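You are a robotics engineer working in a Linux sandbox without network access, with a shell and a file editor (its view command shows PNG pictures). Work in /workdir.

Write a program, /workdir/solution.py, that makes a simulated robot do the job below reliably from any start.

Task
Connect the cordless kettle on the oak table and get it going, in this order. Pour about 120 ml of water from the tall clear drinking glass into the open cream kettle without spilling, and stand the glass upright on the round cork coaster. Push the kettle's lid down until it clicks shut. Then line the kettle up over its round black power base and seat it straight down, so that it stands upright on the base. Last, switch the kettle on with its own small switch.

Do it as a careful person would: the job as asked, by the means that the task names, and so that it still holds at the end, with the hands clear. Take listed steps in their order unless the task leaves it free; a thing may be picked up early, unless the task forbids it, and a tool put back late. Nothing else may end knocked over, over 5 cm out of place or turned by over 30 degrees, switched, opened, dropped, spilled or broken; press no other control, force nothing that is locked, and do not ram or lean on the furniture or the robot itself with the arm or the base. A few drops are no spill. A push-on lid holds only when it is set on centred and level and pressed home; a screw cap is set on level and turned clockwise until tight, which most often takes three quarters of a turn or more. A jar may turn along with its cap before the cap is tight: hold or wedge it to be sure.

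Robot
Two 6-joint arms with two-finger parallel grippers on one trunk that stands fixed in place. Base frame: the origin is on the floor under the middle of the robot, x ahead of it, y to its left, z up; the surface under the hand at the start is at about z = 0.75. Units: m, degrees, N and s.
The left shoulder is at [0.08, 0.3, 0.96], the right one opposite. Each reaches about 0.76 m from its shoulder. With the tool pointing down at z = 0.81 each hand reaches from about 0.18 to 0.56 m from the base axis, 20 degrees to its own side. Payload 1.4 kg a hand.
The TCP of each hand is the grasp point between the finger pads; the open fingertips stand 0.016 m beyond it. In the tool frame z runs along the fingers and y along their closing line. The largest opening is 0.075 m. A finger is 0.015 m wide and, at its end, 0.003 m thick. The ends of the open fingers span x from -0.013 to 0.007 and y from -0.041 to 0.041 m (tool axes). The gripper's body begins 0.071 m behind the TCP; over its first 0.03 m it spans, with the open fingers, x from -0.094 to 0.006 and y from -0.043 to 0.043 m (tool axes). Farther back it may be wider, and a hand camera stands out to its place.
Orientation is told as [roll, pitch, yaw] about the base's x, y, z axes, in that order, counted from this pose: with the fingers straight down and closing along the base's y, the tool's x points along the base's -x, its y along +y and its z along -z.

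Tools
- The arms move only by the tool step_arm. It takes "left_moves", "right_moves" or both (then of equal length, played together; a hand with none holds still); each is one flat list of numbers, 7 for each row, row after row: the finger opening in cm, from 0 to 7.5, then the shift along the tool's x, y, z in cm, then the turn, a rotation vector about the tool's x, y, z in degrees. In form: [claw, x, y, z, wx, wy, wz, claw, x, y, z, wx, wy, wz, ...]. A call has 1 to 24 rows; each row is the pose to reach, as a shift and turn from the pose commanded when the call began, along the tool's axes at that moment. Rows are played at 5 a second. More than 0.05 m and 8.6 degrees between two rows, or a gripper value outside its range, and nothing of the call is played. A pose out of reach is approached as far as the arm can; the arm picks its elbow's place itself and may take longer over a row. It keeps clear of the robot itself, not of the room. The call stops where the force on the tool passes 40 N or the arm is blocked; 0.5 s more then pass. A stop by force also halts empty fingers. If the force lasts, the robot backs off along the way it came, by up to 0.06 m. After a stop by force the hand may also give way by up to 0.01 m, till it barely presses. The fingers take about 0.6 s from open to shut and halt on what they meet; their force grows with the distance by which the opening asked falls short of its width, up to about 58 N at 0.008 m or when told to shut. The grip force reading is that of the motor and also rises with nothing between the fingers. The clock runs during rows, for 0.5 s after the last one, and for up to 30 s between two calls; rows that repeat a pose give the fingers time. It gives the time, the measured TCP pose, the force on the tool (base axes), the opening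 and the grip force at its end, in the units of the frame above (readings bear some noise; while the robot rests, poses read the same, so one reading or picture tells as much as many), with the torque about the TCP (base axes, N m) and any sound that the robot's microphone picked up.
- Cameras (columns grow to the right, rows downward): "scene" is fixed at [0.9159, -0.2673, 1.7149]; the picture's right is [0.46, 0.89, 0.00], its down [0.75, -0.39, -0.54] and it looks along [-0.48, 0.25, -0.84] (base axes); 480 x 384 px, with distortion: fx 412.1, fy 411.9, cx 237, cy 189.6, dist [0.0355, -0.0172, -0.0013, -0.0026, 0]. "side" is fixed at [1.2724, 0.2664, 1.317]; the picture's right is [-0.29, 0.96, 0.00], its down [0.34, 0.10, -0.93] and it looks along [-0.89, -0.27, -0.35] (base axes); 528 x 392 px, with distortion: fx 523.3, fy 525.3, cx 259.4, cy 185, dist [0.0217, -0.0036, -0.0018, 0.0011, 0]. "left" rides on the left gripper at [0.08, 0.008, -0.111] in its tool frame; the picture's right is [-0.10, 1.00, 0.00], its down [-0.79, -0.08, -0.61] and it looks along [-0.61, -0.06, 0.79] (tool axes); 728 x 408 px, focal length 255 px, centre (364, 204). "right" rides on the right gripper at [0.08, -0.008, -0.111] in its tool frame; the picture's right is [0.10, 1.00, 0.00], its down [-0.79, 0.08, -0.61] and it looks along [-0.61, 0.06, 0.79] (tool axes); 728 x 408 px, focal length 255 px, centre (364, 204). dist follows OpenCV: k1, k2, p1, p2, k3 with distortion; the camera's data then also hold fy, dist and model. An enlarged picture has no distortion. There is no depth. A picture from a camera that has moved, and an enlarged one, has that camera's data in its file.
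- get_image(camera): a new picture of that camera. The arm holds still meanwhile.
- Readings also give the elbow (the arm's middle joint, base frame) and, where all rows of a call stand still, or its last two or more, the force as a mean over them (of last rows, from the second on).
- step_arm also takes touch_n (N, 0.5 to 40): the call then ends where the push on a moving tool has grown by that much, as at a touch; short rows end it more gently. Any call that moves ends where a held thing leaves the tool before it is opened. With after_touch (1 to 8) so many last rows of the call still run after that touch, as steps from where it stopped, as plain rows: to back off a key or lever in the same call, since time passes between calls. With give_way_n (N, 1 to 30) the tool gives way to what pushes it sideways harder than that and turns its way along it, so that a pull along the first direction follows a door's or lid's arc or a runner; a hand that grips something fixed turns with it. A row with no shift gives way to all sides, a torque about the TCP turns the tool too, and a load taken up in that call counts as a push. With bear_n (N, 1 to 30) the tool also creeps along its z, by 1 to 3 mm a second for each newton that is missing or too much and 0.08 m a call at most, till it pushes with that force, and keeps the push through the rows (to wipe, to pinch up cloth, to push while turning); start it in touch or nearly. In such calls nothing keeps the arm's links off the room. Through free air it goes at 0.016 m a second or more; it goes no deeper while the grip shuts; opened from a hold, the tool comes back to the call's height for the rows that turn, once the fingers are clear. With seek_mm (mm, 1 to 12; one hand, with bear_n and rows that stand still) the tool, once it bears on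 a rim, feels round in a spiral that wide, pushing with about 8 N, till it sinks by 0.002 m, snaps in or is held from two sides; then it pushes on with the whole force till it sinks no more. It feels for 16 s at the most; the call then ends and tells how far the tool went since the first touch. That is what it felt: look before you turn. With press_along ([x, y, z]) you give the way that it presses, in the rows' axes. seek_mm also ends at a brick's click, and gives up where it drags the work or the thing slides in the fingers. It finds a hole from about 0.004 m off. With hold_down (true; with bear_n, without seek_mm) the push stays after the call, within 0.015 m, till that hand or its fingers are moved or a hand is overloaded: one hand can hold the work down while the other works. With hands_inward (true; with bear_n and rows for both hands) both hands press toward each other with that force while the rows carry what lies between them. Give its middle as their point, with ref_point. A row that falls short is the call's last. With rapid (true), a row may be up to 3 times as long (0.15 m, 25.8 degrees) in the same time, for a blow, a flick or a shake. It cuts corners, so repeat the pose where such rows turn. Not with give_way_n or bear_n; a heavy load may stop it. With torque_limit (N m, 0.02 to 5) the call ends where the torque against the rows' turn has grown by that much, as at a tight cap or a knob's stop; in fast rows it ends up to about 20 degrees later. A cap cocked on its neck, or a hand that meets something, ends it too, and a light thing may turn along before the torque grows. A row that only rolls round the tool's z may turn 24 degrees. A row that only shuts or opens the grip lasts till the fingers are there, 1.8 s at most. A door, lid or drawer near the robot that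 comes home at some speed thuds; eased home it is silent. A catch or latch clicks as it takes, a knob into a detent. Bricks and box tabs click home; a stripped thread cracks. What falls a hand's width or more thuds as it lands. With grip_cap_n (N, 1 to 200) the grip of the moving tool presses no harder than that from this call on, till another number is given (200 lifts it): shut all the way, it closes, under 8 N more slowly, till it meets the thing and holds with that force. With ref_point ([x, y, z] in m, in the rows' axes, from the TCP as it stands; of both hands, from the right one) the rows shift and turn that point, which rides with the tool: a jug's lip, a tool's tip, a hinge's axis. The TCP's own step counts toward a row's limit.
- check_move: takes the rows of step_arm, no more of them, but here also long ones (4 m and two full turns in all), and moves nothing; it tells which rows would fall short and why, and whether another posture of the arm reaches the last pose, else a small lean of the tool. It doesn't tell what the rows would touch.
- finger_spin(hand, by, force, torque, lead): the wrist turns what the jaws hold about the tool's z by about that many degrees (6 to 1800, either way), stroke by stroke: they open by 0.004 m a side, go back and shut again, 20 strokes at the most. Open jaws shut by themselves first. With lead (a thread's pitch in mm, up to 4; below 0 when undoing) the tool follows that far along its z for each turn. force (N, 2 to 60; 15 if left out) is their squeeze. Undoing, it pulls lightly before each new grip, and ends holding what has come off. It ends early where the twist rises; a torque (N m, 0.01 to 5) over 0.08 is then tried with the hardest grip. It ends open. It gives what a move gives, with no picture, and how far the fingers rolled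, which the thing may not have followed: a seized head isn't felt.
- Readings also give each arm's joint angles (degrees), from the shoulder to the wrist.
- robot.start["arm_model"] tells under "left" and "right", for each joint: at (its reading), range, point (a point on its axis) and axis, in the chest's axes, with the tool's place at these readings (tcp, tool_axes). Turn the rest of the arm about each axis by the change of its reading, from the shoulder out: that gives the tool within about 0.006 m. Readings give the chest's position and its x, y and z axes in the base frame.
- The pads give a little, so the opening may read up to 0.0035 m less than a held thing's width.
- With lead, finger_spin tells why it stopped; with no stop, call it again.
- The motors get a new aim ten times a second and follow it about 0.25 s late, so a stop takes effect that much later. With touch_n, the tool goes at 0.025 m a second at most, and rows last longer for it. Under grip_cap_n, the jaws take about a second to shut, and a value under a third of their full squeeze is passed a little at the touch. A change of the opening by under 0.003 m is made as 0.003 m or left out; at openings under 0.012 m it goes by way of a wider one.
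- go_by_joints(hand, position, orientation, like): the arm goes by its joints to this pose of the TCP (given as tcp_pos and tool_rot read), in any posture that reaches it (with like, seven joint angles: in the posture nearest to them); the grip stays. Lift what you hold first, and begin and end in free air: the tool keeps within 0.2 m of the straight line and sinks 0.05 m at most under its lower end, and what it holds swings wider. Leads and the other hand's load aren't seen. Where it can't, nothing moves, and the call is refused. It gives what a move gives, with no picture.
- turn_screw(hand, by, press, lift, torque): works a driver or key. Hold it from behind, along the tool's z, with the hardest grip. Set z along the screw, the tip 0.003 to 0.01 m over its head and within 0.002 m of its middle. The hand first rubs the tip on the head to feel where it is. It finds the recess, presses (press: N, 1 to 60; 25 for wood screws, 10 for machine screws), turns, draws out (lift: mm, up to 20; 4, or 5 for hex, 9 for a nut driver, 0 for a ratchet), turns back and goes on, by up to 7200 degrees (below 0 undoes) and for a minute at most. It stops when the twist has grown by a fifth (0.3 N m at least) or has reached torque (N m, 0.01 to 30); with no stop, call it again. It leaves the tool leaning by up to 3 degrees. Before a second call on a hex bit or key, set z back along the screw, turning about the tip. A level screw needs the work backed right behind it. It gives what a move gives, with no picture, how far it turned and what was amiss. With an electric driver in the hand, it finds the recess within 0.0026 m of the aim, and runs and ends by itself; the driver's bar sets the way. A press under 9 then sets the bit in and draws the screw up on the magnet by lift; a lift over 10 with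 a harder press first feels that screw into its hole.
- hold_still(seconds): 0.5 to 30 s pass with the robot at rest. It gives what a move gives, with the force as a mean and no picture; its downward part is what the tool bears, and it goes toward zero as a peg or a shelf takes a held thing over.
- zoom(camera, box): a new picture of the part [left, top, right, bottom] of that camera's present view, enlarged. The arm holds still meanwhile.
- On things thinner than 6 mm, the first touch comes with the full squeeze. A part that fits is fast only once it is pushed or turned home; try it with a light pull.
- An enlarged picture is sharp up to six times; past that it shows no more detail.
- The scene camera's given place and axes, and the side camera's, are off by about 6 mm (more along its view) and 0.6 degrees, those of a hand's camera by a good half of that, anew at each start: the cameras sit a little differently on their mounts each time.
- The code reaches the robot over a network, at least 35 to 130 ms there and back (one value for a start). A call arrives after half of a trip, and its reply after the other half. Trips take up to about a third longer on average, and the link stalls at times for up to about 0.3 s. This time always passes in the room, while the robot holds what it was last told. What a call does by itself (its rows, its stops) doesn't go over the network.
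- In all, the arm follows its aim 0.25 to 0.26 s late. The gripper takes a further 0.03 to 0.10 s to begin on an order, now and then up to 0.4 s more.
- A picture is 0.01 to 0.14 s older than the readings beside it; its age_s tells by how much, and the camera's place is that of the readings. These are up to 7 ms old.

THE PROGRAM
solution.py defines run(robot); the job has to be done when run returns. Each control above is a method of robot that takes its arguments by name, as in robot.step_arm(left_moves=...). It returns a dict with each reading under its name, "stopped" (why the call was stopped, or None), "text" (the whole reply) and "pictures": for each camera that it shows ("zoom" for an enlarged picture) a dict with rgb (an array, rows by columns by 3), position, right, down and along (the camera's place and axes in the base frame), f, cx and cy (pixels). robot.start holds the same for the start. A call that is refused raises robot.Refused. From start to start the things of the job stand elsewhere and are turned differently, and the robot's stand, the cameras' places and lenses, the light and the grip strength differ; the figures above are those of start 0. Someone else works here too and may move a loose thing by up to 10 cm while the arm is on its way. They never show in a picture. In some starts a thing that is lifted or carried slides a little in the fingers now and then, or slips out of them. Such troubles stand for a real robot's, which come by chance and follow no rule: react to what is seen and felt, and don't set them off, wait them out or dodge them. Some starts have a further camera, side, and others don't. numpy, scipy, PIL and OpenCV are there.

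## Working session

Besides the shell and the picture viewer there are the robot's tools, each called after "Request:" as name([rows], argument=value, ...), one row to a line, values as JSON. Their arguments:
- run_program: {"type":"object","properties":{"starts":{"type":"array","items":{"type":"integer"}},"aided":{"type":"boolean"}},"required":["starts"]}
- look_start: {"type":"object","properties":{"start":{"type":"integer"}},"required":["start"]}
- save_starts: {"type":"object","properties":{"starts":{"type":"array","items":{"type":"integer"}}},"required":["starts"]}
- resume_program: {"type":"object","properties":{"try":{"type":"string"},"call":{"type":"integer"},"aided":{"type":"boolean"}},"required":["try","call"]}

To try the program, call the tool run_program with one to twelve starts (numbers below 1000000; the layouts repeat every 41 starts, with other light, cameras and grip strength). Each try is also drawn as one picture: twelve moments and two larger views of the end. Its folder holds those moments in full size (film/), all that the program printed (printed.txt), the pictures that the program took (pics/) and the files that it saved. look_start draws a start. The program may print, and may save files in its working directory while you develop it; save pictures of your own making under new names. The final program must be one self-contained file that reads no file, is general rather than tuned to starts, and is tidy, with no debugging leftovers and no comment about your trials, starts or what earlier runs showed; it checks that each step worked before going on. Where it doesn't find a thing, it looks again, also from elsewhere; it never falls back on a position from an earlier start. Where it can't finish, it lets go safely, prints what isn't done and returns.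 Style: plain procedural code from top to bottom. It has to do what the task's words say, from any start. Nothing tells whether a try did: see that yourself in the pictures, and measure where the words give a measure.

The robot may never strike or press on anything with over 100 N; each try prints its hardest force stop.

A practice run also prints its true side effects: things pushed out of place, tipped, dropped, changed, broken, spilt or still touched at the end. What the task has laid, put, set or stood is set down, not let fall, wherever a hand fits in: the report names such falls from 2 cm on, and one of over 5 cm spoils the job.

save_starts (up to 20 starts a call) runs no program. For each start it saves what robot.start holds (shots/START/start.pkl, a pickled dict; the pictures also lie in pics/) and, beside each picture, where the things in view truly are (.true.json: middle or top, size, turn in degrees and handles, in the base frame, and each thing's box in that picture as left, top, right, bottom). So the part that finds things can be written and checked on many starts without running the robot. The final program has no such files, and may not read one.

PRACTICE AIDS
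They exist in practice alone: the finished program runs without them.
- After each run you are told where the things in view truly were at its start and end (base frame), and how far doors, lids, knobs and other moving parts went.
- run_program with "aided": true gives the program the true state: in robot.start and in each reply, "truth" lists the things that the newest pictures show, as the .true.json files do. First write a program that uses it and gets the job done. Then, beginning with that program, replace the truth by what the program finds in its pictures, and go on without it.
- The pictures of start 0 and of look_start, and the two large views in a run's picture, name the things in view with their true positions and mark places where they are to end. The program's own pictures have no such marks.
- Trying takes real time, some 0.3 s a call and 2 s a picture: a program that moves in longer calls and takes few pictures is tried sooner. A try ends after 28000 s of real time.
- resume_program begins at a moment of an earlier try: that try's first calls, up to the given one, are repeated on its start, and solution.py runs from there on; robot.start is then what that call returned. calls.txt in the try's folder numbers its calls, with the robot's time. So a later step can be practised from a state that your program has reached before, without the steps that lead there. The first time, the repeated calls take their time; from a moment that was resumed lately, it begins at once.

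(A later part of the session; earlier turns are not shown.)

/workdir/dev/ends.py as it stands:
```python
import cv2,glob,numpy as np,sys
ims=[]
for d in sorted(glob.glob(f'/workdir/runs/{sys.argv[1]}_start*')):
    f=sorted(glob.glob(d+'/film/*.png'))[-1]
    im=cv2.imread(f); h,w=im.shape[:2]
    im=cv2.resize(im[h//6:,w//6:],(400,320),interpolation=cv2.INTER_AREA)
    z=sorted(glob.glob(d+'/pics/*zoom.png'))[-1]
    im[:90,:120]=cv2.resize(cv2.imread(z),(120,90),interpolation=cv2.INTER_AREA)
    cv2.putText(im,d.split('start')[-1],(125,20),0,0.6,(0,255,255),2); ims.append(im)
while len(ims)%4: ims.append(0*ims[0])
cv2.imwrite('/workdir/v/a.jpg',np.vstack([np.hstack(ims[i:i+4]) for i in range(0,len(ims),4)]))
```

View /workdir/v/a.jpg

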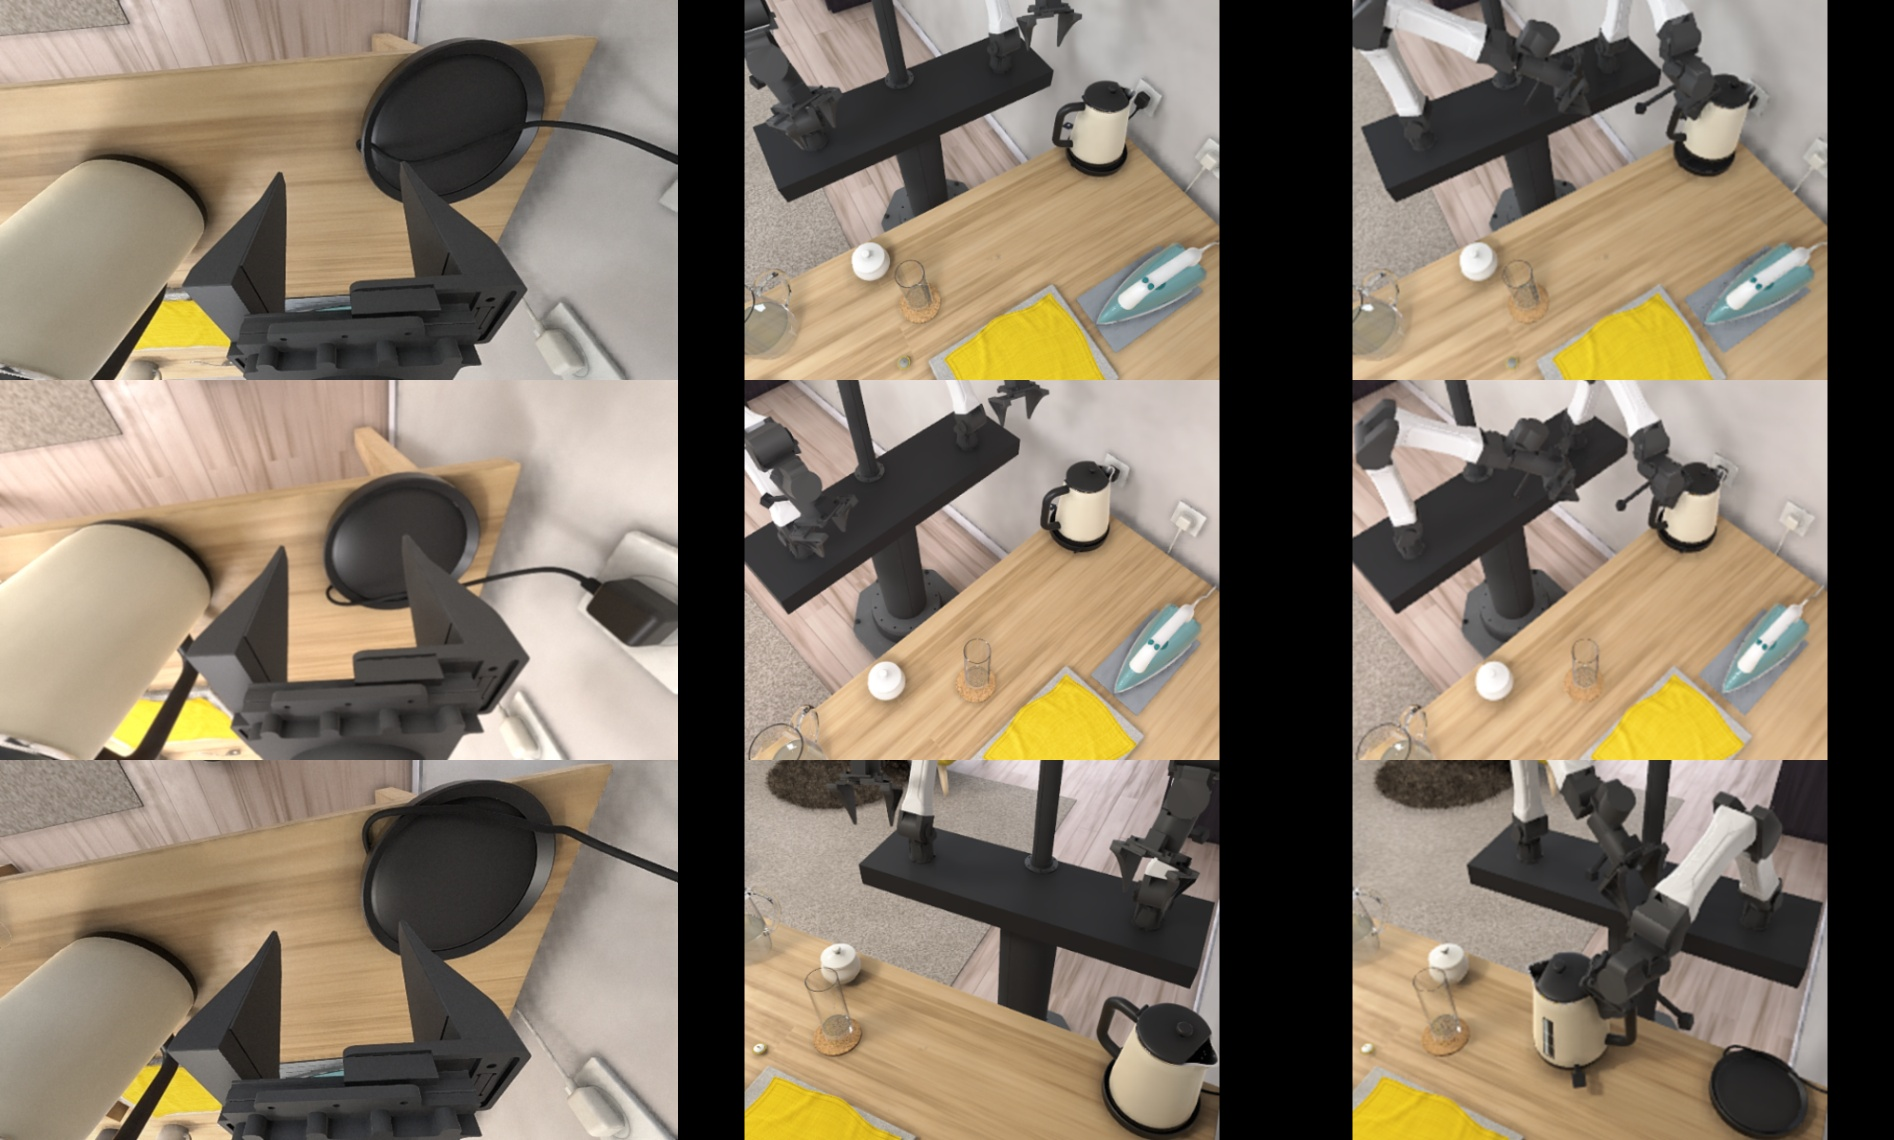

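Request:
run_program(starts=[549815,372808,134429,24486,123220,946629,402192,696813,364352,630722,356945,777511])

```text
start 549815: the program ran to its end; ended at 326 s after 255 calls; force stops 0; side effects: none; picture: runs/063_start549815/film.png
truly, at the start (base frame, m): tall glass middle [0.491, -0.224, 0.838], turned -97.0 degrees; kettle middle [0.557, -0.059, 0.848], turned 7.0 degrees; coaster middle [0.616, -0.227, 0.753], turned 16.0 degrees; kettle lid middle [0.579, -0.056, 1.006], turned to 81.8 degrees (shut 0.0, open 82.0); kettle base top [0.602, 0.279, 0.767], turned 102.0 degrees; kettle switch middle [0.593, -0.152, 0.772], turned to 0.0 degrees (shut 0.0, open 14.0); kettle base cord middle [0.497, 0.417, 0.775]; kettle plug middle [0.52, 0.458, 0.89], turned 0.0 degrees; kettle base middle [0.602, 0.279, 0.761], turned 102.0 degrees; sugar bowl lid middle [0.53, -0.41, 0.826], turned 90.0 degrees; sugar bowl middle [0.53, -0.41, 0.782], turned 90.0 degrees; iron plug middle [0.77, 0.458, 0.89], turned 0.0 degrees; water jug middle [0.55, -0.65, 0.855], turned 120.0 degrees
truly, at the end (base frame, m): tall glass middle [0.615, -0.227, 0.844], turned -122.0 degrees; kettle middle [0.582, 0.258, 0.864], turned -129.0 degrees; coaster middle [0.616, -0.227, 0.753], turned 16.0 degrees; kettle lid middle [0.6, 0.28, 0.965], turned to -0.0 degrees (shut 0.0, open 82.0); kettle base top [0.602, 0.279, 0.767], turned 102.0 degrees; kettle switch middle [0.493, 0.3, 0.779], turned to 14.0 degrees (shut 0.0, open 14.0); kettle plug middle [0.52, 0.458, 0.89], turned 0.0 degrees; sugar bowl lid middle [0.53, -0.41, 0.826], turned 90.0 degrees; kettle base cord middle [0.497, 0.417, 0.775]; sugar bowl middle [0.53, -0.41,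 0.782], turned 90.0 degrees
truly, parts that move: kettle lid turns from 0 (shut) to 82 (open) degrees: 81.8 at the start, -0 to 81.9 on the way, -0 at the end; kettle switch turns from 0 (shut) to 14 (open) degrees: 0 at the start, 0 to 14 on the way, 14 at the end; iron heat dial turns from 0 (shut) to 270 (open) degrees: 0 at the start, 0 to 0 on the way, 0 at the end
Poured about 123 ml.
All steps are done.

start 372808: the program ran to its end; ended at 304 s after 220 calls; force stops 0; side effects: none; picture: runs/063_start372808/film.png
truly, at the start (base frame, m): tall glass middle [0.409, -0.183, 0.838], turned 108.0 degrees; kettle middle [0.523, 0.02, 0.848], turned -8.0 degrees; coaster middle [0.617, -0.213, 0.753], turned 144.0 degrees; kettle lid middle [0.545, 0.017, 1.006], turned to 81.8 degrees (shut 0.0, open 82.0); kettle base top [0.519, 0.401, 0.767], turned -174.0 degrees; kettle switch middle [0.533, -0.079, 0.772], turned to 0.0 degrees (shut 0.0, open 14.0); sugar bowl lid middle [0.43, -0.31, 0.826], turned 90.0 degrees; sugar bowl middle [0.43, -0.31, 0.782], turned 90.0 degrees; kettle base cord middle [0.408, 0.453, 0.78]; kettle base middle [0.519, 0.401, 0.761], turned -174.0 degrees; kettle plug middle [0.42, 0.558, 0.89], turned 0.0 degrees; water jug middle [0.45, -0.55, 0.855], turned 120.0 degrees; upholstery button middle [0.675, -0.34, 0.758], turned 90.0 degrees; upholstery button middle [0.72, -0.4, 0.758], turned 90.0 degrees; iron plug middle [0.67, 0.558, 0.89], turned 0.0 degrees; dial middle [0.6, -0.63, 0.798], turned to 0.0 degrees (shut 0.0, open 355.0)
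truly, at the end (base frame, m): tall glass middle [0.616, -0.212, 0.844], turned 129.0 degrees; kettle middle [0.507, 0.371, 0.864], turned -109.0 degrees; coaster middle [0.617, -0.213, 0.753], turned 144.0 degrees; kettle lid middle [0.517, 0.397, 0.965], turned to -0.0 degrees (shut 0.0, open 82.0); kettle base top [0.519, 0.401, 0.767], turned -174.0 degrees; kettle switch middle [0.409, 0.38, 0.779], turned to 14.0 degrees (shut 0.0, open 14.0); sugar bowl lid middle [0.43, -0.31, 0.826], turned 90.0 degrees; sugar bowl middle [0.43, -0.31, 0.782], turned 90.0 degrees; kettle plug middle [0.42, 0.558, 0.89], turned 0.0 degrees; kettle base cord middle [0.408, 0.453, 0.78]; water jug middle [0.45, -0.55, 0.855], turned 120.0 degrees; kettle base middle [0.519, 0.401, 0.761], turned -174.0 degrees
truly, parts that move: kettle lid turns from 0 (shut) to 82 (open) degrees: 81.8 at the start, -0 to 81.9 on the way, -0 at the end; kettle switch turns from 0 (shut) to 14 (open) degrees: 0 at the start, 0 to 14 on the way, 14 at the end; dial turns from 0 (shut) to 355 (open) degrees: 0 at the start, 0 to 0 on the way, 0 at the end; iron heat dial turns from 0 (shut) to 270 (open) degrees: 0 at the start, 0 to 0 on the way, 0 at the end
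Poured about 123 ml.
All steps are done.

start 134429: the program ran to its end; ended at 273 s after 209 calls; force stops 0; side effects: none; picture: runs/063_start134429/film.png
truly, at the start (base frame, m): tall glass middle [0.502, -0.3, 0.838], turned -126.0 degrees; kettle middle [0.522, -0.076, 0.848], turned 95.0 degrees; coaster middle [0.712, -0.152, 0.753], turned 8.0 degrees; kettle lid middle [0.52, -0.054, 1.006], turned to 81.8 degrees (shut 0.0, open 82.0); kettle base top [0.531, 0.311, 0.767], turned -103.0 degrees; kettle switch middle [0.616, -0.043, 0.772], turned to 0.0 degrees (shut 0.0, open 14.0); kettle base cord middle [0.531, 0.335, 0.793]; kettle base middle [0.531, 0.311, 0.761], turned -103.0 degrees; kettle plug middle [0.52, 0.458, 0.89], turned 0.0 degrees; water jug middle [0.55, -0.65, 0.855], turned 120.0 degrees; sugar bowl lid middle [0.53, -0.41, 0.826], turned 90.0 degrees; sugar bowl middle [0.53, -0.41, 0.782], turned 90.0 degrees; spray bottle middle [0.52, -0.86, 0.885], turned 70.0 degrees; iron plug middle [0.77, 0.458, 0.89], turned 0.0 degrees
truly, at the end (base frame, m): tall glass middle [0.709, -0.151, 0.844], turned -88.0 degrees; kettle middle [0.509, 0.291, 0.868], turned -126.0 degrees; coaster middle [0.713, -0.152, 0.753], turned 8.0 degrees; kettle lid middle [0.517, 0.311, 0.971], turned to -0.0 degrees (shut 0.0, open 82.0); kettle base top [0.532, 0.314, 0.767], turned -104.0 degrees; kettle switch middle [0.426, 0.332, 0.776], turned to 14.0 degrees (shut 0.0, open 14.0); kettle plug middle [0.52, 0.458, 0.89], turned 0.0 degrees; sugar bowl lid middle [0.53, -0.41, 0.826], turned 90.0 degrees; kettle base cord middle [0.532, 0.341, 0.783]; kettle base middle [0.532, 0.314, 0.761], turned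 -104.0 degrees; sugar bowl middle [0.53, -0.41, 0.782], turned 90.0 degrees
truly, parts that move: kettle lid turns from 0 (shut) to 82 (open) degrees: 81.8 at the start, -0 to 81.9 on the way, -0 at the end; kettle switch turns from 0 (shut) to 14 (open) degrees: 0 at the start, 0 to 14 on the way, 14 at the end; iron heat dial turns from 0 (shut) to 270 (open) degrees: 0 at the start, 0 to 0 on the way, 0 at the end
Poured about 121 ml.
Trouble with seating the kettle on its base: the kettle is not seated on its base.
All steps are done.

start 24486: the program ran to its end; ended at 286 s after 223 calls; force stops 0; side effects: none; picture: runs/063_start24486/film.png
truly, at the start (base frame, m): tall glass middle [0.392, -0.2, 0.838], turned -8.0 degrees; kettle middle [0.515, -0.046, 0.848], turned -3.0 degrees; coaster middle [0.59, -0.291, 0.753], turned -134.0 degrees; kettle lid middle [0.537, -0.047, 1.006], turned to 81.8 degrees (shut 0.0, open 82.0); kettle base top [0.512, 0.257, 0.767], turned 33.0 degrees; kettle switch middle [0.535, -0.144, 0.772], turned to 0.0 degrees (shut 0.0, open 14.0); sugar bowl lid middle [0.43, -0.41, 0.826], turned 90.0 degrees; kettle plug middle [0.42, 0.458, 0.89], turned 0.0 degrees; sugar bowl middle [0.43, -0.41, 0.782], turned 90.0 degrees; kettle base middle [0.512, 0.257, 0.761], turned 33.0 degrees; kettle base cord middle [0.486, 0.418, 0.774]; iron plug middle [0.67, 0.458, 0.89], turned 0.0 degrees; upholstery button middle [0.675, -0.44, 0.758], turned 90.0 degrees; water jug middle [0.45, -0.65, 0.855], turned 120.0 degrees; upholstery button middle [0.67, -0.55, 0.758], turned 90.0 degrees; upholstery button middle [0.72, -0.5, 0.758], turned 90.0 degrees
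truly, at the end (base frame, m): tall glass middle [0.587, -0.29, 0.844], turned -78.0 degrees; kettle middle [0.491, 0.234, 0.864], turned -129.0 degrees; coaster middle [0.59, -0.291, 0.753], turned -134.0 degrees; kettle lid middle [0.509, 0.255, 0.965], turned to -0.0 degrees (shut 0.0, open 82.0); kettle base top [0.512, 0.257, 0.767], turned 33.0 degrees; kettle switch middle [0.401, 0.275, 0.778], turned to 14.0 degrees (shut 0.0, open 14.0); kettle plug middle [0.42, 0.458, 0.89], turned 0.0 degrees; sugar bowl lid middle [0.43, -0.41, 0.826], turned 90.0 degrees; sugar bowl middle [0.43, -0.41, 0.782], turned 90.0 degrees; kettle base cord middle [0.486, 0.418, 0.774]; kettle base middle [0.512, 0.257, 0.761], turned 33.0 degrees
truly, parts that move: kettle lid turns from 0 (shut) to 82 (open) degrees: 81.8 at the start, -0 to 82 on the way, -0 at the end; kettle switch turns from 0 (shut) to 14 (open) degrees: 0 at the start, 0 to 14 on the way, 14 at the end; iron heat dial turns from 0 (shut) to 270 (open) degrees: 0 at the start, 0 to 0 on the way, 0 at the end
Poured about 124 ml.
All steps are done.

start 123220: the program ran to its end; ended at 295 s after 223 calls; force stops 0; side effects: none; picture: runs/063_start123220/film.png
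truly, at the start (base frame, m): tall glass middle [0.422, -0.278, 0.838], turned 69.0 degrees; kettle middle [0.494, -0.008, 0.848], turned -159.0 degrees; coaster middle [0.611, -0.333, 0.753], turned -83.0 degrees; kettle lid middle [0.474, -0.017, 1.006], turned to 81.8 degrees (shut 0.0, open 82.0); kettle base top [0.458, 0.318, 0.767], turned -162.0 degrees; kettle switch middle [0.437, 0.073, 0.772], turned to 0.0 degrees (shut 0.0, open 14.0); kettle base cord middle [0.382, 0.352, 0.786]; kettle base middle [0.458, 0.318, 0.761], turned -162.0 degrees; kettle plug middle [0.42, 0.458, 0.89], turned 0.0 degrees; sugar bowl lid middle [0.43, -0.41, 0.826], turned 90.0 degrees; sugar bowl middle [0.43, -0.41, 0.782], turned 90.0 degrees; water jug middle [0.45, -0.65, 0.855], turned 120.0 degrees; iron plug middle [0.67, 0.458, 0.89], turned 0.0 degrees; spray bottle middle [0.42, -0.86, 0.885], turned 70.0 degrees; dial middle [0.6, -0.73, 0.798], turned to 0.0 degrees (shut 0.0, open 355.0); upholstery button middle [0.675, -0.44, 0.758], turned 90.0 degrees
truly, at the end (base frame, m): tall glass middle [0.615, -0.337, 0.844], turned 92.0 degrees; kettle middle [0.438, 0.293, 0.864], turned -124.0 degrees; coaster middle [0.611, -0.333, 0.753], turned -83.0 degrees; kettle lid middle [0.454, 0.316, 0.965], turned to -0.0 degrees (shut 0.0, open 82.0); kettle base top [0.458, 0.318, 0.767], turned -162.0 degrees; kettle switch middle [0.346, 0.326, 0.779], turned to 13.9 degrees (shut 0.0, open 14.0); kettle plug middle [0.42, 0.458, 0.89], turned 0.0 degrees; kettle base cord middle [0.383, 0.353, 0.784]; sugar bowl lid middle [0.43, -0.41, 0.826], turned 90.0 degrees; sugar bowl middle [0.43, -0.41, 0.782], turned 90.0 degrees; kettle base middle [0.458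, 0.318, 0.761], turned -162.0 degrees
truly, parts that move: kettle lid turns from 0 (shut) to 82 (open) degrees: 81.8 at the start, -0 to 81.9 on the way, -0 at the end; kettle switch turns from 0 (shut) to 14 (open) degrees: 0 at the start, 0 to 13.9 on the way, 13.9 at the end; dial turns from 0 (shut) to 355 (open) degrees: 0 at the start, 0 to 0 on the way, 0 at the end; iron heat dial turns from 0 (shut) to 270 (open) degrees: 0 at the start, 0 to 0 on the way, 0 at the end
Poured about 120 ml.
All steps are done.

start 946629: the program ran to its end; ended at 263 s after 203 calls; force stops 0; side effects: none; picture: runs/063_start946629/film.png
truly, at the start (base frame, m): tall glass middle [0.441, -0.22, 0.838], turned 157.0 degrees; kettle middle [0.442, -0.044, 0.848], turned 90.0 degrees; coaster middle [0.568, -0.306, 0.753], turned -84.0 degrees; kettle lid middle [0.442, -0.022, 1.006], turned to 81.8 degrees (shut 0.0, open 82.0); kettle base top [0.495, 0.259, 0.767], turned -164.0 degrees; kettle switch middle [0.539, -0.02, 0.772], turned to 0.0 degrees (shut 0.0, open 14.0); kettle base cord middle [0.41, 0.322, 0.789]; kettle plug middle [0.42, 0.458, 0.89], turned 0.0 degrees; kettle base middle [0.495, 0.259, 0.761], turned -164.0 degrees; sugar bowl lid middle [0.43, -0.41, 0.826], turned 90.0 degrees; sugar bowl middle [0.43, -0.41, 0.782], turned 90.0 degrees; iron plug middle [0.67, 0.458, 0.89], turned 0.0 degrees; water jug middle [0.45, -0.65, 0.855], turned 120.0 degrees; upholstery button middle [0.675, -0.44, 0.758], turned 90.0 degrees
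truly, at the end (base frame, m): tall glass middle [0.566, -0.305, 0.844], turned 101.0 degrees; kettle middle [0.475, 0.236, 0.864], turned -129.0 degrees; coaster middle [0.568, -0.306, 0.753], turned -84.0 degrees; kettle lid middle [0.493, 0.257, 0.965], turned to -0.0 degrees (shut 0.0, open 82.0); kettle base top [0.495, 0.259, 0.767], turned -164.0 degrees; kettle switch middle [0.386, 0.278, 0.779], turned to 14.0 degrees (shut 0.0, open 14.0); kettle plug middle [0.42, 0.458, 0.89], turned 0.0 degrees; kettle base cord middle [0.41, 0.322, 0.789]; sugar bowl lid middle [0.43, -0.41, 0.826], turned 90.0 degrees; sugar bowl middle [0.43, -0.41, 0.782], turned 90.0 degrees; kettle base middle [0.495, 0.259, 0.761], turned -164.0 degrees
truly, parts that move: kettle lid turns from 0 (shut) to 82 (open) degrees: 81.8 at the start, -0 to 81.8 on the way, -0 at the end; kettle switch turns from 0 (shut) to 14 (open) degrees: 0 at the start, 0 to 14 on the way, 14 at the end; iron heat dial turns from 0 (shut) to 270 (open) degrees: 0 at the start, 0 to 0 on the way, 0 at the end
Poured about 119 ml.
All steps are done.

start 402192: the program ran to its end; ended at 284 s after 214 calls; force stops 0; side effects: none; picture: runs/063_start402192/film.png
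truly, at the start (base frame, m): tall glass middle [0.343, -0.23, 0.838], turned 93.0 degrees; kettle middle [0.48, 0.021, 0.848], turned 90.0 degrees; coaster middle [0.54, -0.182, 0.753], turned -24.0 degrees; kettle lid middle [0.479, 0.043, 1.006], turned to 81.8 degrees (shut 0.0, open 82.0); kettle base top [0.486, 0.306, 0.767], turned 180.0 degrees; kettle switch middle [0.577, 0.045, 0.772], turned to 0.0 degrees (shut 0.0, open 14.0); sugar bowl lid middle [0.38, -0.36, 0.826], turned 90.0 degrees; sugar bowl middle [0.38, -0.36, 0.782], turned 90.0 degrees; kettle base cord middle [0.371, 0.384, 0.785]; kettle base middle [0.486, 0.306, 0.761], turned 180.0 degrees; kettle plug middle [0.37, 0.508, 0.89], turned 0.0 degrees; upholstery button middle [0.625, -0.39, 0.758], turned 90.0 degrees; iron plug middle [0.62, 0.508, 0.89], turned 0.0 degrees; water jug middle [0.4, -0.6, 0.855], turned 120.0 degrees; upholstery button middle [0.62, -0.5, 0.758], turned 90.0 degrees; upholstery button middle [0.67, -0.45, 0.758], turned 90.0 degrees
truly, at the end (base frame, m): tall glass middle [0.539, -0.185, 0.844], turned 89.0 degrees; kettle middle [0.468, 0.281, 0.864], turned -124.0 degrees; coaster middle [0.54, -0.182, 0.753], turned -24.0 degrees; kettle lid middle [0.485, 0.304, 0.965], turned to -0.0 degrees (shut 0.0, open 82.0); kettle base top [0.486, 0.306, 0.767], turned 180.0 degrees; kettle switch middle [0.376, 0.316, 0.779], turned to 14.0 degrees (shut 0.0, open 14.0); sugar bowl lid middle [0.38, -0.36, 0.826], turned 90.0 degrees; kettle plug middle [0.37, 0.508, 0.89], turned 0.0 degrees; kettle base cord middle [0.371, 0.384, 0.785]; sugar bowl middle [0.38, -0.36, 0.782], turned 90.0 degrees; kettle base middle [0.486, 0.306, 0.761],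 turned 180.0 degrees; water jug middle [0.4, -0.6, 0.855], turned 120.0 degrees
truly, parts that move: kettle lid turns from 0 (shut) to 82 (open) degrees: 81.8 at the start, -0 to 81.8 on the way, -0 at the end; kettle switch turns from 0 (shut) to 14 (open) degrees: 0 at the start, 0 to 14 on the way, 14 at the end; iron heat dial turns from 0 (shut) to 270 (open) degrees: 0 at the start, 0 to 0 on the way, 0 at the end
Poured about 121 ml.
All steps are done.

start 696813: the program ran to its end; ended at 299 s after 219 calls; force stops 0; side effects: none; picture: runs/063_start696813/film.png
truly, at the start (base frame, m): tall glass middle [0.484, -0.204, 0.838], turned -64.0 degrees; kettle middle [0.598, -0.005, 0.848], turned -125.0 degrees; coaster middle [0.671, -0.246, 0.753], turned 16.0 degrees; kettle lid middle [0.586, -0.023, 1.006], turned to 81.8 degrees (shut 0.0, open 82.0); kettle base top [0.544, 0.295, 0.767], turned 96.0 degrees; kettle switch middle [0.505, 0.032, 0.772], turned to 0.0 degrees (shut 0.0, open 14.0); sugar bowl lid middle [0.53, -0.41, 0.826], turned 90.0 degrees; kettle base middle [0.544, 0.295, 0.761], turned 96.0 degrees; kettle plug middle [0.52, 0.458, 0.89], turned 0.0 degrees; kettle base cord middle [0.483, 0.436, 0.773]; sugar bowl middle [0.53, -0.41, 0.782], turned 90.0 degrees; water jug middle [0.55, -0.65, 0.855], turned 120.0 degrees; iron plug middle [0.77, 0.458, 0.89], turned 0.0 degrees; upholstery button middle [0.775, -0.44, 0.758], turned 90.0 degrees
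truly, at the end (base frame, m): tall glass middle [0.668, -0.241, 0.844], turned -113.0 degrees; kettle middle [0.524, 0.27, 0.864], turned -124.0 degrees; coaster middle [0.671, -0.246, 0.753], turned 16.0 degrees; kettle lid middle [0.54, 0.293, 0.965], turned to -0.0 degrees (shut 0.0, open 82.0); kettle switch middle [0.432, 0.304, 0.778], turned to 14.0 degrees (shut 0.0, open 14.0); kettle plug middle [0.52, 0.458, 0.89], turned 0.0 degrees; sugar bowl lid middle [0.53, -0.41, 0.826], turned 90.0 degrees; kettle base cord middle [0.483, 0.436, 0.773]; sugar bowl middle [0.53, -0.41, 0.782], turned 90.0 degrees; kettle base middle [0.544, 0.295, 0.761], turned 96.0 degrees
truly, parts that move: kettle lid turns from 0 (shut) to 82 (open) degrees: 81.8 at the start, -0 to 82 on the way, -0 at the end; kettle switch turns from 0 (shut) to 14 (open) degrees: 0 at the start, 0 to 14 on the way, 14 at the end; iron heat dial turns from 0 (shut) to 270 (open) degrees: 0 at the start, 0 to 0 on the way, 0 at the end
Poured about 117 ml.
All steps are done.

start 364352: the program ran to its end; ended at 303 s after 223 calls; force stops 0; side effects: none; picture: runs/063_start364352/film.png
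truly, at the start (base frame, m): tall glass middle [0.441, -0.289, 0.838], turned 143.0 degrees; kettle middle [0.452, -0.068, 0.848], turned 109.0 degrees; coaster middle [0.58, -0.305, 0.753], turned 3.0 degrees; kettle lid middle [0.444, -0.048, 1.006], turned to 81.8 degrees (shut 0.0, open 82.0); kettle base top [0.484, 0.281, 0.767], turned 17.0 degrees; kettle switch middle [0.535, -0.014, 0.772], turned to 0.0 degrees (shut 0.0, open 14.0); kettle plug middle [0.42, 0.458, 0.89], turned 0.0 degrees; kettle base middle [0.484, 0.281, 0.761], turned 17.0 degrees; sugar bowl lid middle [0.43, -0.41, 0.826], turned 90.0 degrees; kettle base cord middle [0.481, 0.42, 0.774]; sugar bowl middle [0.43, -0.41, 0.782], turned 90.0 degrees; iron plug middle [0.67, 0.458, 0.89], turned 0.0 degrees; water jug middle [0.45, -0.65, 0.855], turned 120.0 degrees; upholstery button middle [0.675, -0.44, 0.758], turned 90.0 degrees
truly, at the end (base frame, m): tall glass middle [0.583, -0.313, 0.844], turned -177.0 degrees; kettle middle [0.465, 0.256, 0.864], turned -124.0 degrees; coaster middle [0.58, -0.305, 0.753], turned 3.0 degrees; kettle lid middle [0.481, 0.279, 0.965], turned to -0.0 degrees (shut 0.0, open 82.0); kettle base top [0.484, 0.281, 0.767], turned 17.0 degrees; kettle switch middle [0.373, 0.29, 0.779], turned to 14.0 degrees (shut 0.0, open 14.0); kettle plug middle [0.42, 0.458, 0.89], turned 0.0 degrees; sugar bowl lid middle [0.43, -0.41, 0.826], turned 90.0 degrees; sugar bowl middle [0.43, -0.41, 0.782], turned 90.0 degrees; kettle base middle [0.484, 0.281, 0.761], turned 17.0 degrees; kettle base cord middle [0.481, 0.42, 0.774]
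truly, parts that move: kettle lid turns from 0 (shut) to 82 (open) degrees: 81.8 at the start, -0 to 81.9 on the way, -0 at the end; kettle switch turns from 0 (shut) to 14 (open) degrees: 0 at the start, 0 to 14 on the way, 14 at the end; iron heat dial turns from 0 (shut) to 270 (open) degrees: 0 at the start, 0 to 0 on the way, 0 at the end
Poured about 122 ml.
All steps are done.

start 630722: the program ran to its end; ended at 298 s after 226 calls; force stops 0; side effects: none; picture: runs/063_start630722/film.png
truly, at the start (base frame, m): tall glass middle [0.328, -0.257, 0.838], turned 20.0 degrees; kettle middle [0.495, -0.008, 0.848], turned 35.0 degrees; coaster middle [0.533, -0.216, 0.753], turned -84.0 degrees; kettle lid middle [0.512, 0.005, 1.006], turned to 81.8 degrees (shut 0.0, open 82.0); kettle base top [0.398, 0.327, 0.767], turned -166.0 degrees; kettle switch middle [0.569, -0.074, 0.772], turned to 0.0 degrees (shut 0.0, open 14.0); sugar bowl lid middle [0.38, -0.36, 0.826], turned 90.0 degrees; sugar bowl middle [0.38, -0.36, 0.782], turned 90.0 degrees; kettle base middle [0.398, 0.327, 0.761], turned -166.0 degrees; kettle base cord middle [0.333, 0.385, 0.791]; kettle plug middle [0.37, 0.508, 0.89], turned 0.0 degrees; upholstery button middle [0.625, -0.39, 0.758], turned 90.0 degrees; iron plug middle [0.62, 0.508, 0.89], turned 0.0 degrees; water jug middle [0.4, -0.6, 0.855], turned 120.0 degrees; upholstery button middle [0.62, -0.5, 0.758], turned 90.0 degrees; upholstery button middle [0.67, -0.45, 0.758], turned 90.0 degrees
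truly, at the end (base frame, m): tall glass middle [0.53, -0.221, 0.844], turned -9.0 degrees; kettle middle [0.382, 0.306, 0.864], turned -125.0 degrees; coaster middle [0.533, -0.216, 0.753], turned -84.0 degrees; kettle lid middle [0.399, 0.328, 0.965], turned to -0.0 degrees (shut 0.0, open 82.0); kettle base top [0.398, 0.327, 0.767], turned -166.0 degrees; kettle switch middle [0.29, 0.341, 0.779], turned to 14.0 degrees (shut 0.0, open 14.0); kettle plug middle [0.37, 0.508, 0.89], turned 0.0 degrees; sugar bowl lid middle [0.38, -0.36, 0.826], turned 90.0 degrees; kettle base cord middle [0.332, 0.385, 0.791]; sugar bowl middle [0.38, -0.36, 0.782], turned 90.0 degrees; kettle base middle [0.398, 0.327, 0.761], turned -166.0 degrees; water jug middle [0.4, -0.6, 0.855], turned 120.0 degrees
truly, parts that move: kettle lid turns from 0 (shut) to 82 (open) degrees: 81.8 at the start, -0 to 82 on the way, -0 at the end; kettle switch turns from 0 (shut) to 14 (open) degrees: 0 at the start, 0 to 14 on the way, 14 at the end; iron heat dial turns from 0 (shut) to 270 (open) degrees: 0 at the start, 0 to 0 on the way, 0 at the end; linen drawer slides from 0 (shut) to 320 (open) mm: 0 at the start, 0 to 0 on the way, 0 at the end
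Poured about 119 ml.
All steps are done.

start 356945: the program ran to its end; ended at 269 s after 201 calls; force stops 0; side effects: none; picture: runs/063_start356945/film.png
truly, at the start (base frame, m): tall glass middle [0.387, -0.153, 0.838], turned 111.0 degrees; kettle middle [0.49, -0.002, 0.848], turned -170.0 degrees; coaster middle [0.568, -0.242, 0.753], turned -95.0 degrees; kettle lid middle [0.469, -0.006, 1.006], turned to 81.8 degrees (shut 0.0, open 82.0); kettle base top [0.509, 0.271, 0.767], turned 146.0 degrees; kettle switch middle [0.45, 0.089, 0.772], turned to 0.0 degrees (shut 0.0, open 14.0); sugar bowl lid middle [0.43, -0.36, 0.826], turned 90.0 degrees; sugar bowl middle [0.43, -0.36, 0.782], turned 90.0 degrees; kettle base cord middle [0.402, 0.402, 0.779]; kettle base middle [0.509, 0.271, 0.761], turned 146.0 degrees; kettle plug middle [0.42, 0.508, 0.89], turned 0.0 degrees; water jug middle [0.45, -0.6, 0.855], turned 120.0 degrees; upholstery button middle [0.675, -0.39, 0.758], turned 90.0 degrees; iron plug middle [0.67, 0.508, 0.89], turned 0.0 degrees; upholstery button middle [0.67, -0.5, 0.758], turned 90.0 degrees; upholstery button middle [0.72, -0.45, 0.758], turned 90.0 degrees
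truly, at the end (base frame, m): tall glass middle [0.566, -0.242, 0.844], turned 41.0 degrees; kettle middle [0.486, 0.247, 0.864], turned -129.0 degrees; coaster middle [0.568, -0.242, 0.753], turned -95.0 degrees; kettle lid middle [0.505, 0.269, 0.965], turned to -0.0 degrees (shut 0.0, open 82.0); kettle base top [0.509, 0.271, 0.767], turned 146.0 degrees; kettle switch middle [0.398, 0.29, 0.779], turned to 14.0 degrees (shut 0.0, open 14.0); sugar bowl lid middle [0.43, -0.36, 0.826], turned 90.0 degrees; kettle plug middle [0.42, 0.508, 0.89], turned 0.0 degrees; kettle base cord middle [0.402, 0.402, 0.779]; sugar bowl middle [0.43, -0.36, 0.782], turned 90.0 degrees; kettle base middle [0.509, 0.271, 0.761], turned 146.0 degrees
truly, parts that move: kettle lid turns from 0 (shut) to 82 (open) degrees: 81.8 at the start, -0 to 81.9 on the way, -0 at the end; kettle switch turns from 0 (shut) to 14 (open) degrees: 0 at the start, 0 to 14 on the way, 14 at the end; iron heat dial turns from 0 (shut) to 270 (open) degrees: 0 at the start, 0 to 0 on the way, 0 at the end
Poured about 124 ml.
All steps are done.

start 777511: the program ran to its end; ended at 287 s after 218 calls; force stops 0; side effects: none; picture: runs/063_start777511/film.png
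truly, at the start (base frame, m): tall glass middle [0.366, -0.236, 0.838], turned -99.0 degrees; kettle middle [0.493, -0.021, 0.848], turned 84.0 degrees; coaster middle [0.515, -0.25, 0.753], turned 179.0 degrees; kettle lid middle [0.495, 0.001, 1.006], turned to 81.8 degrees (shut 0.0, open 82.0); kettle base top [0.503, 0.34, 0.767], turned -170.0 degrees; kettle switch middle [0.592, -0.007, 0.772], turned to 0.0 degrees (shut 0.0, open 14.0); sugar bowl lid middle [0.38, -0.36, 0.826], turned 90.0 degrees; kettle base cord middle [0.381, 0.393, 0.782]; sugar bowl middle [0.38, -0.36, 0.782], turned 90.0 degrees; kettle base middle [0.503, 0.34, 0.761], turned -170.0 degrees; upholstery button middle [0.625, -0.39, 0.758], turned 90.0 degrees; kettle plug middle [0.37, 0.508, 0.89], turned 0.0 degrees; upholstery button middle [0.67, -0.45, 0.758], turned 90.0 degrees; upholstery button middle [0.62, -0.5, 0.758], turned 90.0 degrees; iron plug middle [0.62, 0.508, 0.89], turned 0.0 degrees; armrest cover middle [0.77, -0.166, 0.765], its own corners [[0.894, -0.323, 0.765], [0.893, -0.029, 0.765], [0.666, -0.019, 0.769], [0.666, -0.311, 0.766]], 100% lying open
truly, at the end (base frame, m): tall glass middle [0.515, -0.248, 0.844], turned -64.0 degrees; kettle middle [0.485, 0.314, 0.864], turned -119.0 degrees; coaster middle [0.516, -0.25, 0.753], turned 179.0 degrees; kettle lid middle [0.499, 0.339, 0.965], turned to -0.0 degrees (shut 0.0, open 82.0); kettle base top [0.503, 0.34, 0.767], turned -170.0 degrees; kettle switch middle [0.39, 0.34, 0.779], turned to 14.0 degrees (shut 0.0, open 14.0); sugar bowl lid middle [0.38, -0.36, 0.826], turned 90.0 degrees; kettle plug middle [0.37, 0.508, 0.89], turned 0.0 degrees; sugar bowl middle [0.38, -0.36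, 0.782], turned 90.0 degrees; kettle base cord middle [0.381, 0.393, 0.782]; kettle base middle [0.503, 0.34, 0.761], turned -170.0 degrees; water jug middle [0.4, -0.6, 0.855], turned 120.0 degrees
truly, parts that move: kettle lid turns from 0 (shut) to 82 (open) degrees: 81.8 at the start, -0 to 81.9 on the way, -0 at the end; kettle switch turns from 0 (shut) to 14 (open) degrees: 0 at the start, 0 to 14 on the way, 14 at the end; iron heat dial turns from 0 (shut) to 270 (open) degrees: 0 at the start, 0 to 0 on the way, 0 at the end
Poured about 125 ml.
All steps are done.
```

```bash
cd /workdir; python dev/ends.py 062; cp v/a.jpg v/b.jpg; python dev/ends.py 063; python - <<'E'
import cv2,numpy as np
a=cv2.imread('/workdir/v/b.jpg'); b=cv2.imread('/workdir/v/a.jpg')
cv2.imwrite('/workdir/v/a.jpg',cv2.resize(np.vstack([a,b]),None,fx=0.85,fy=0.85,interpolation=cv2.INTER_AREA))
E
ls runs/062_start159532 2>/dev/null; ls runs/063_start134429
```

```text
calls.txt
film
film.png
pics
printed.txt
solution.py
```

View /workdir/v/a.jpg

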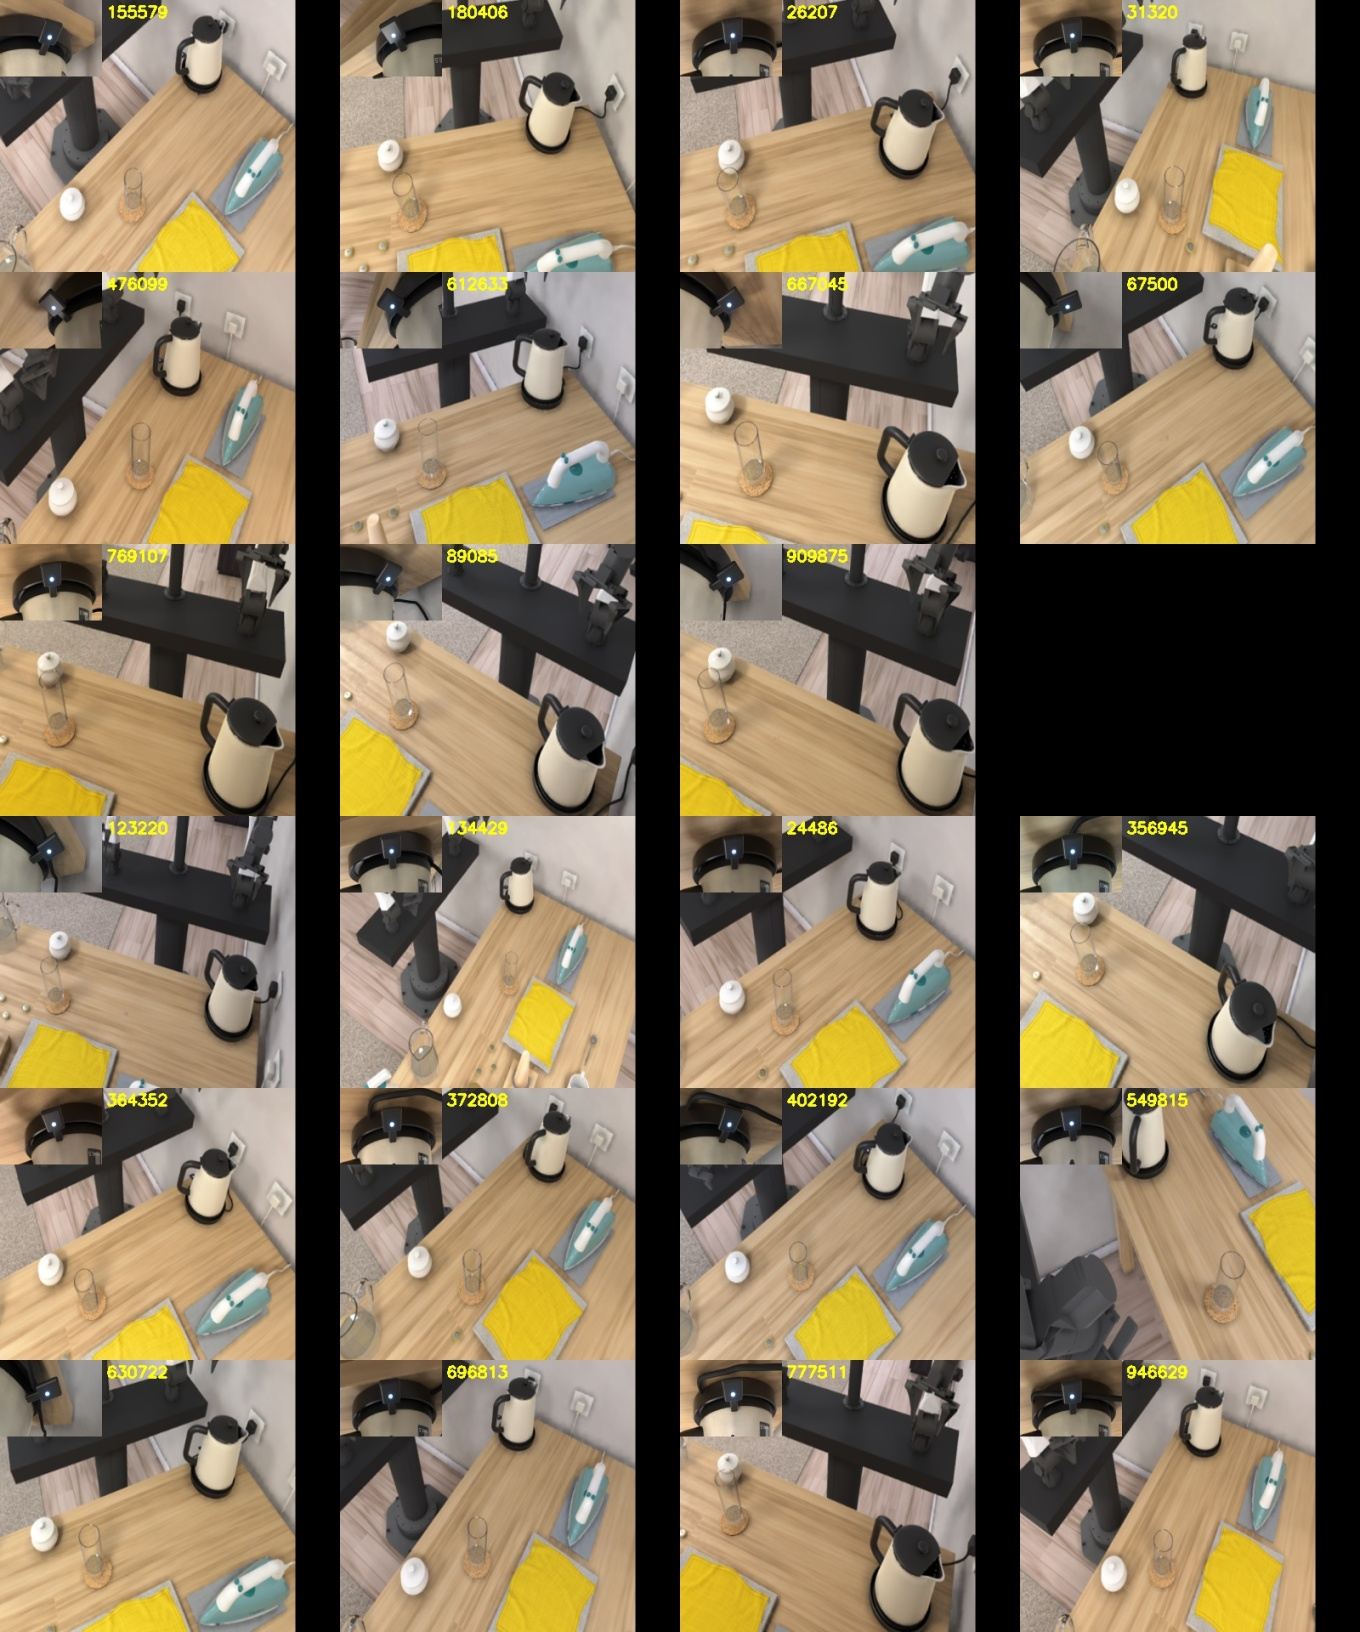

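```bash
cd /workdir; ls dev | tr '\n' ' '; grep -il "cord" dev/*.py | head -20; grep -n -i "cord" src/*.py; ls shots | tr '\n' ' ' | head -c 600; cat dev/x_resume.py; cat dev/truth.py
```

```text
Da.pkl Db.pkl an2.py an3.py an4.py blk.py bodyfit.py bodyfit2.py cal0.py e1.py e10.py e11.py e12.py e13.py e14.py e15.py e16.py e17.py e18.py e19.py e2.py e20.py e21.py e22.py e23.py e24.py e25.py e26.py e27.py e28.py e29.py e3.py e30.py e31.py e4.py e5.py e6.py e7.py e8.py e9.py ed.py ends.py err0.pkl expo.py fake.py fall.sh final_033.py final_046.py final_051.py final_055.py final_061.py fit.pkl fitshape.py fk.py g1.py g10.py g2.py g2_0.pkl g2_1.pkl g3.py g4.py g5.py g5_0.pkl g5_1.pkl g6.py g7.py g8.py g9.py g9_0.pkl g9_1.pkl harness.py kin.py lagm.py lib.py lv.py lvset.py lvtest.py lvtest2.py mk.sh mont.py o1.txt o2.txt pics.py plan0.py plan0c.py s1.py shape.py show.py spot.py src_033 src_e27 src_e30 src_e31 st1.py st2.py st3.py st4.py st5.py t1.py t2.py t3.py t4.py t5.py t6.py t7.py t8.py t9.py t_blk.py t_fall.py t_fall2.py t_fall3.py t_high.py t_high2.py t_hold.py t_lag.py t_lean.py t_lev.py t_lev2.py t_mem.py t_ref.py t_rim.py t_rim0.py t_rim2.py t_sim.py t_slid.py t_slide.py t_sw.py t_sw2.py t_tip.py t_tip2.py t_tip3.py ta.py tb.py tc.py td.py te.py tf.py tg.py th.py ti.py tips.npy tips2.npy tj.py tk.py tl.py tm.py tn.py to.py tp.py tq.py tr.py truth.py ts.py tt.py tu.py tv.py tw.py tx.py ty.py tz.py u1.py u2.py u3.py u4.py vis0.py why.py x_after.py x_block.py x_body.py x_drop.py x_drop2.py x_drop3.py x_false.py x_high.py x_high2.py x_mix.py x_resume.py x_sw.py x_weak.py xcal.py xload.py xmove.py dev/u3.py
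0 1 10 100 1001 101 103 104 105 106 107 108 109 11 110 111 112 113 114 115 116 117 118 119 12 120 121 122 123 124 125 126 127 128 129 13 130 131 132 133 134 135 136 137 138 139 14 140 141 142 143 144 145 146 147 148 149 15 150 151 152 153 154 155 156 157 158 159 16 160 161 162 163 164 165 166 167 168 169 17 170 171 172 173 174 175 176 177 178 179 18 19 2 20 20003 205 21 22 23 24 25 26 27 28 29 3 30 31 32 33 333 34 35 36 37 38 39 4 41 42 43 44 45 46 47 48 49 5 50 5002 51 52 53 54 55 56 57 58 59 6 60 61 62 63 64 65 66 67 68 69 7 70 71 72 73 74 75 76 77 777777 78 79 8 80 9 98 
# dev only: go on from the seating step in a resumed try
STEPS = STEPS[3:]
_begin = begin
def rise(hand): take_up_aim(hand)
def begin(robot):
    pictures = {}
    for c in ("scene", "side", "left", "right"):
        try: pictures[c] = robot.get_image(camera=c)["pictures"][c]
        except robot.Refused: pass
    robot.start = dict(robot.start, pictures=pictures)
    _begin(robot); set_lid(0.0)
import pickle, json, glob, numpy as np
def things(s):
    d={}
    for f in sorted(glob.glob(f'/workdir/shots/{s}/pics/*.true.json')):
        for t in json.load(open(f))['things']:
            k=t['name']+('_top' if 'top' in t else '')
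            d.setdefault(k,t)
    return d
def start(s): return pickle.load(open(f'/workdir/shots/{s}/start.pkl','rb'))
```

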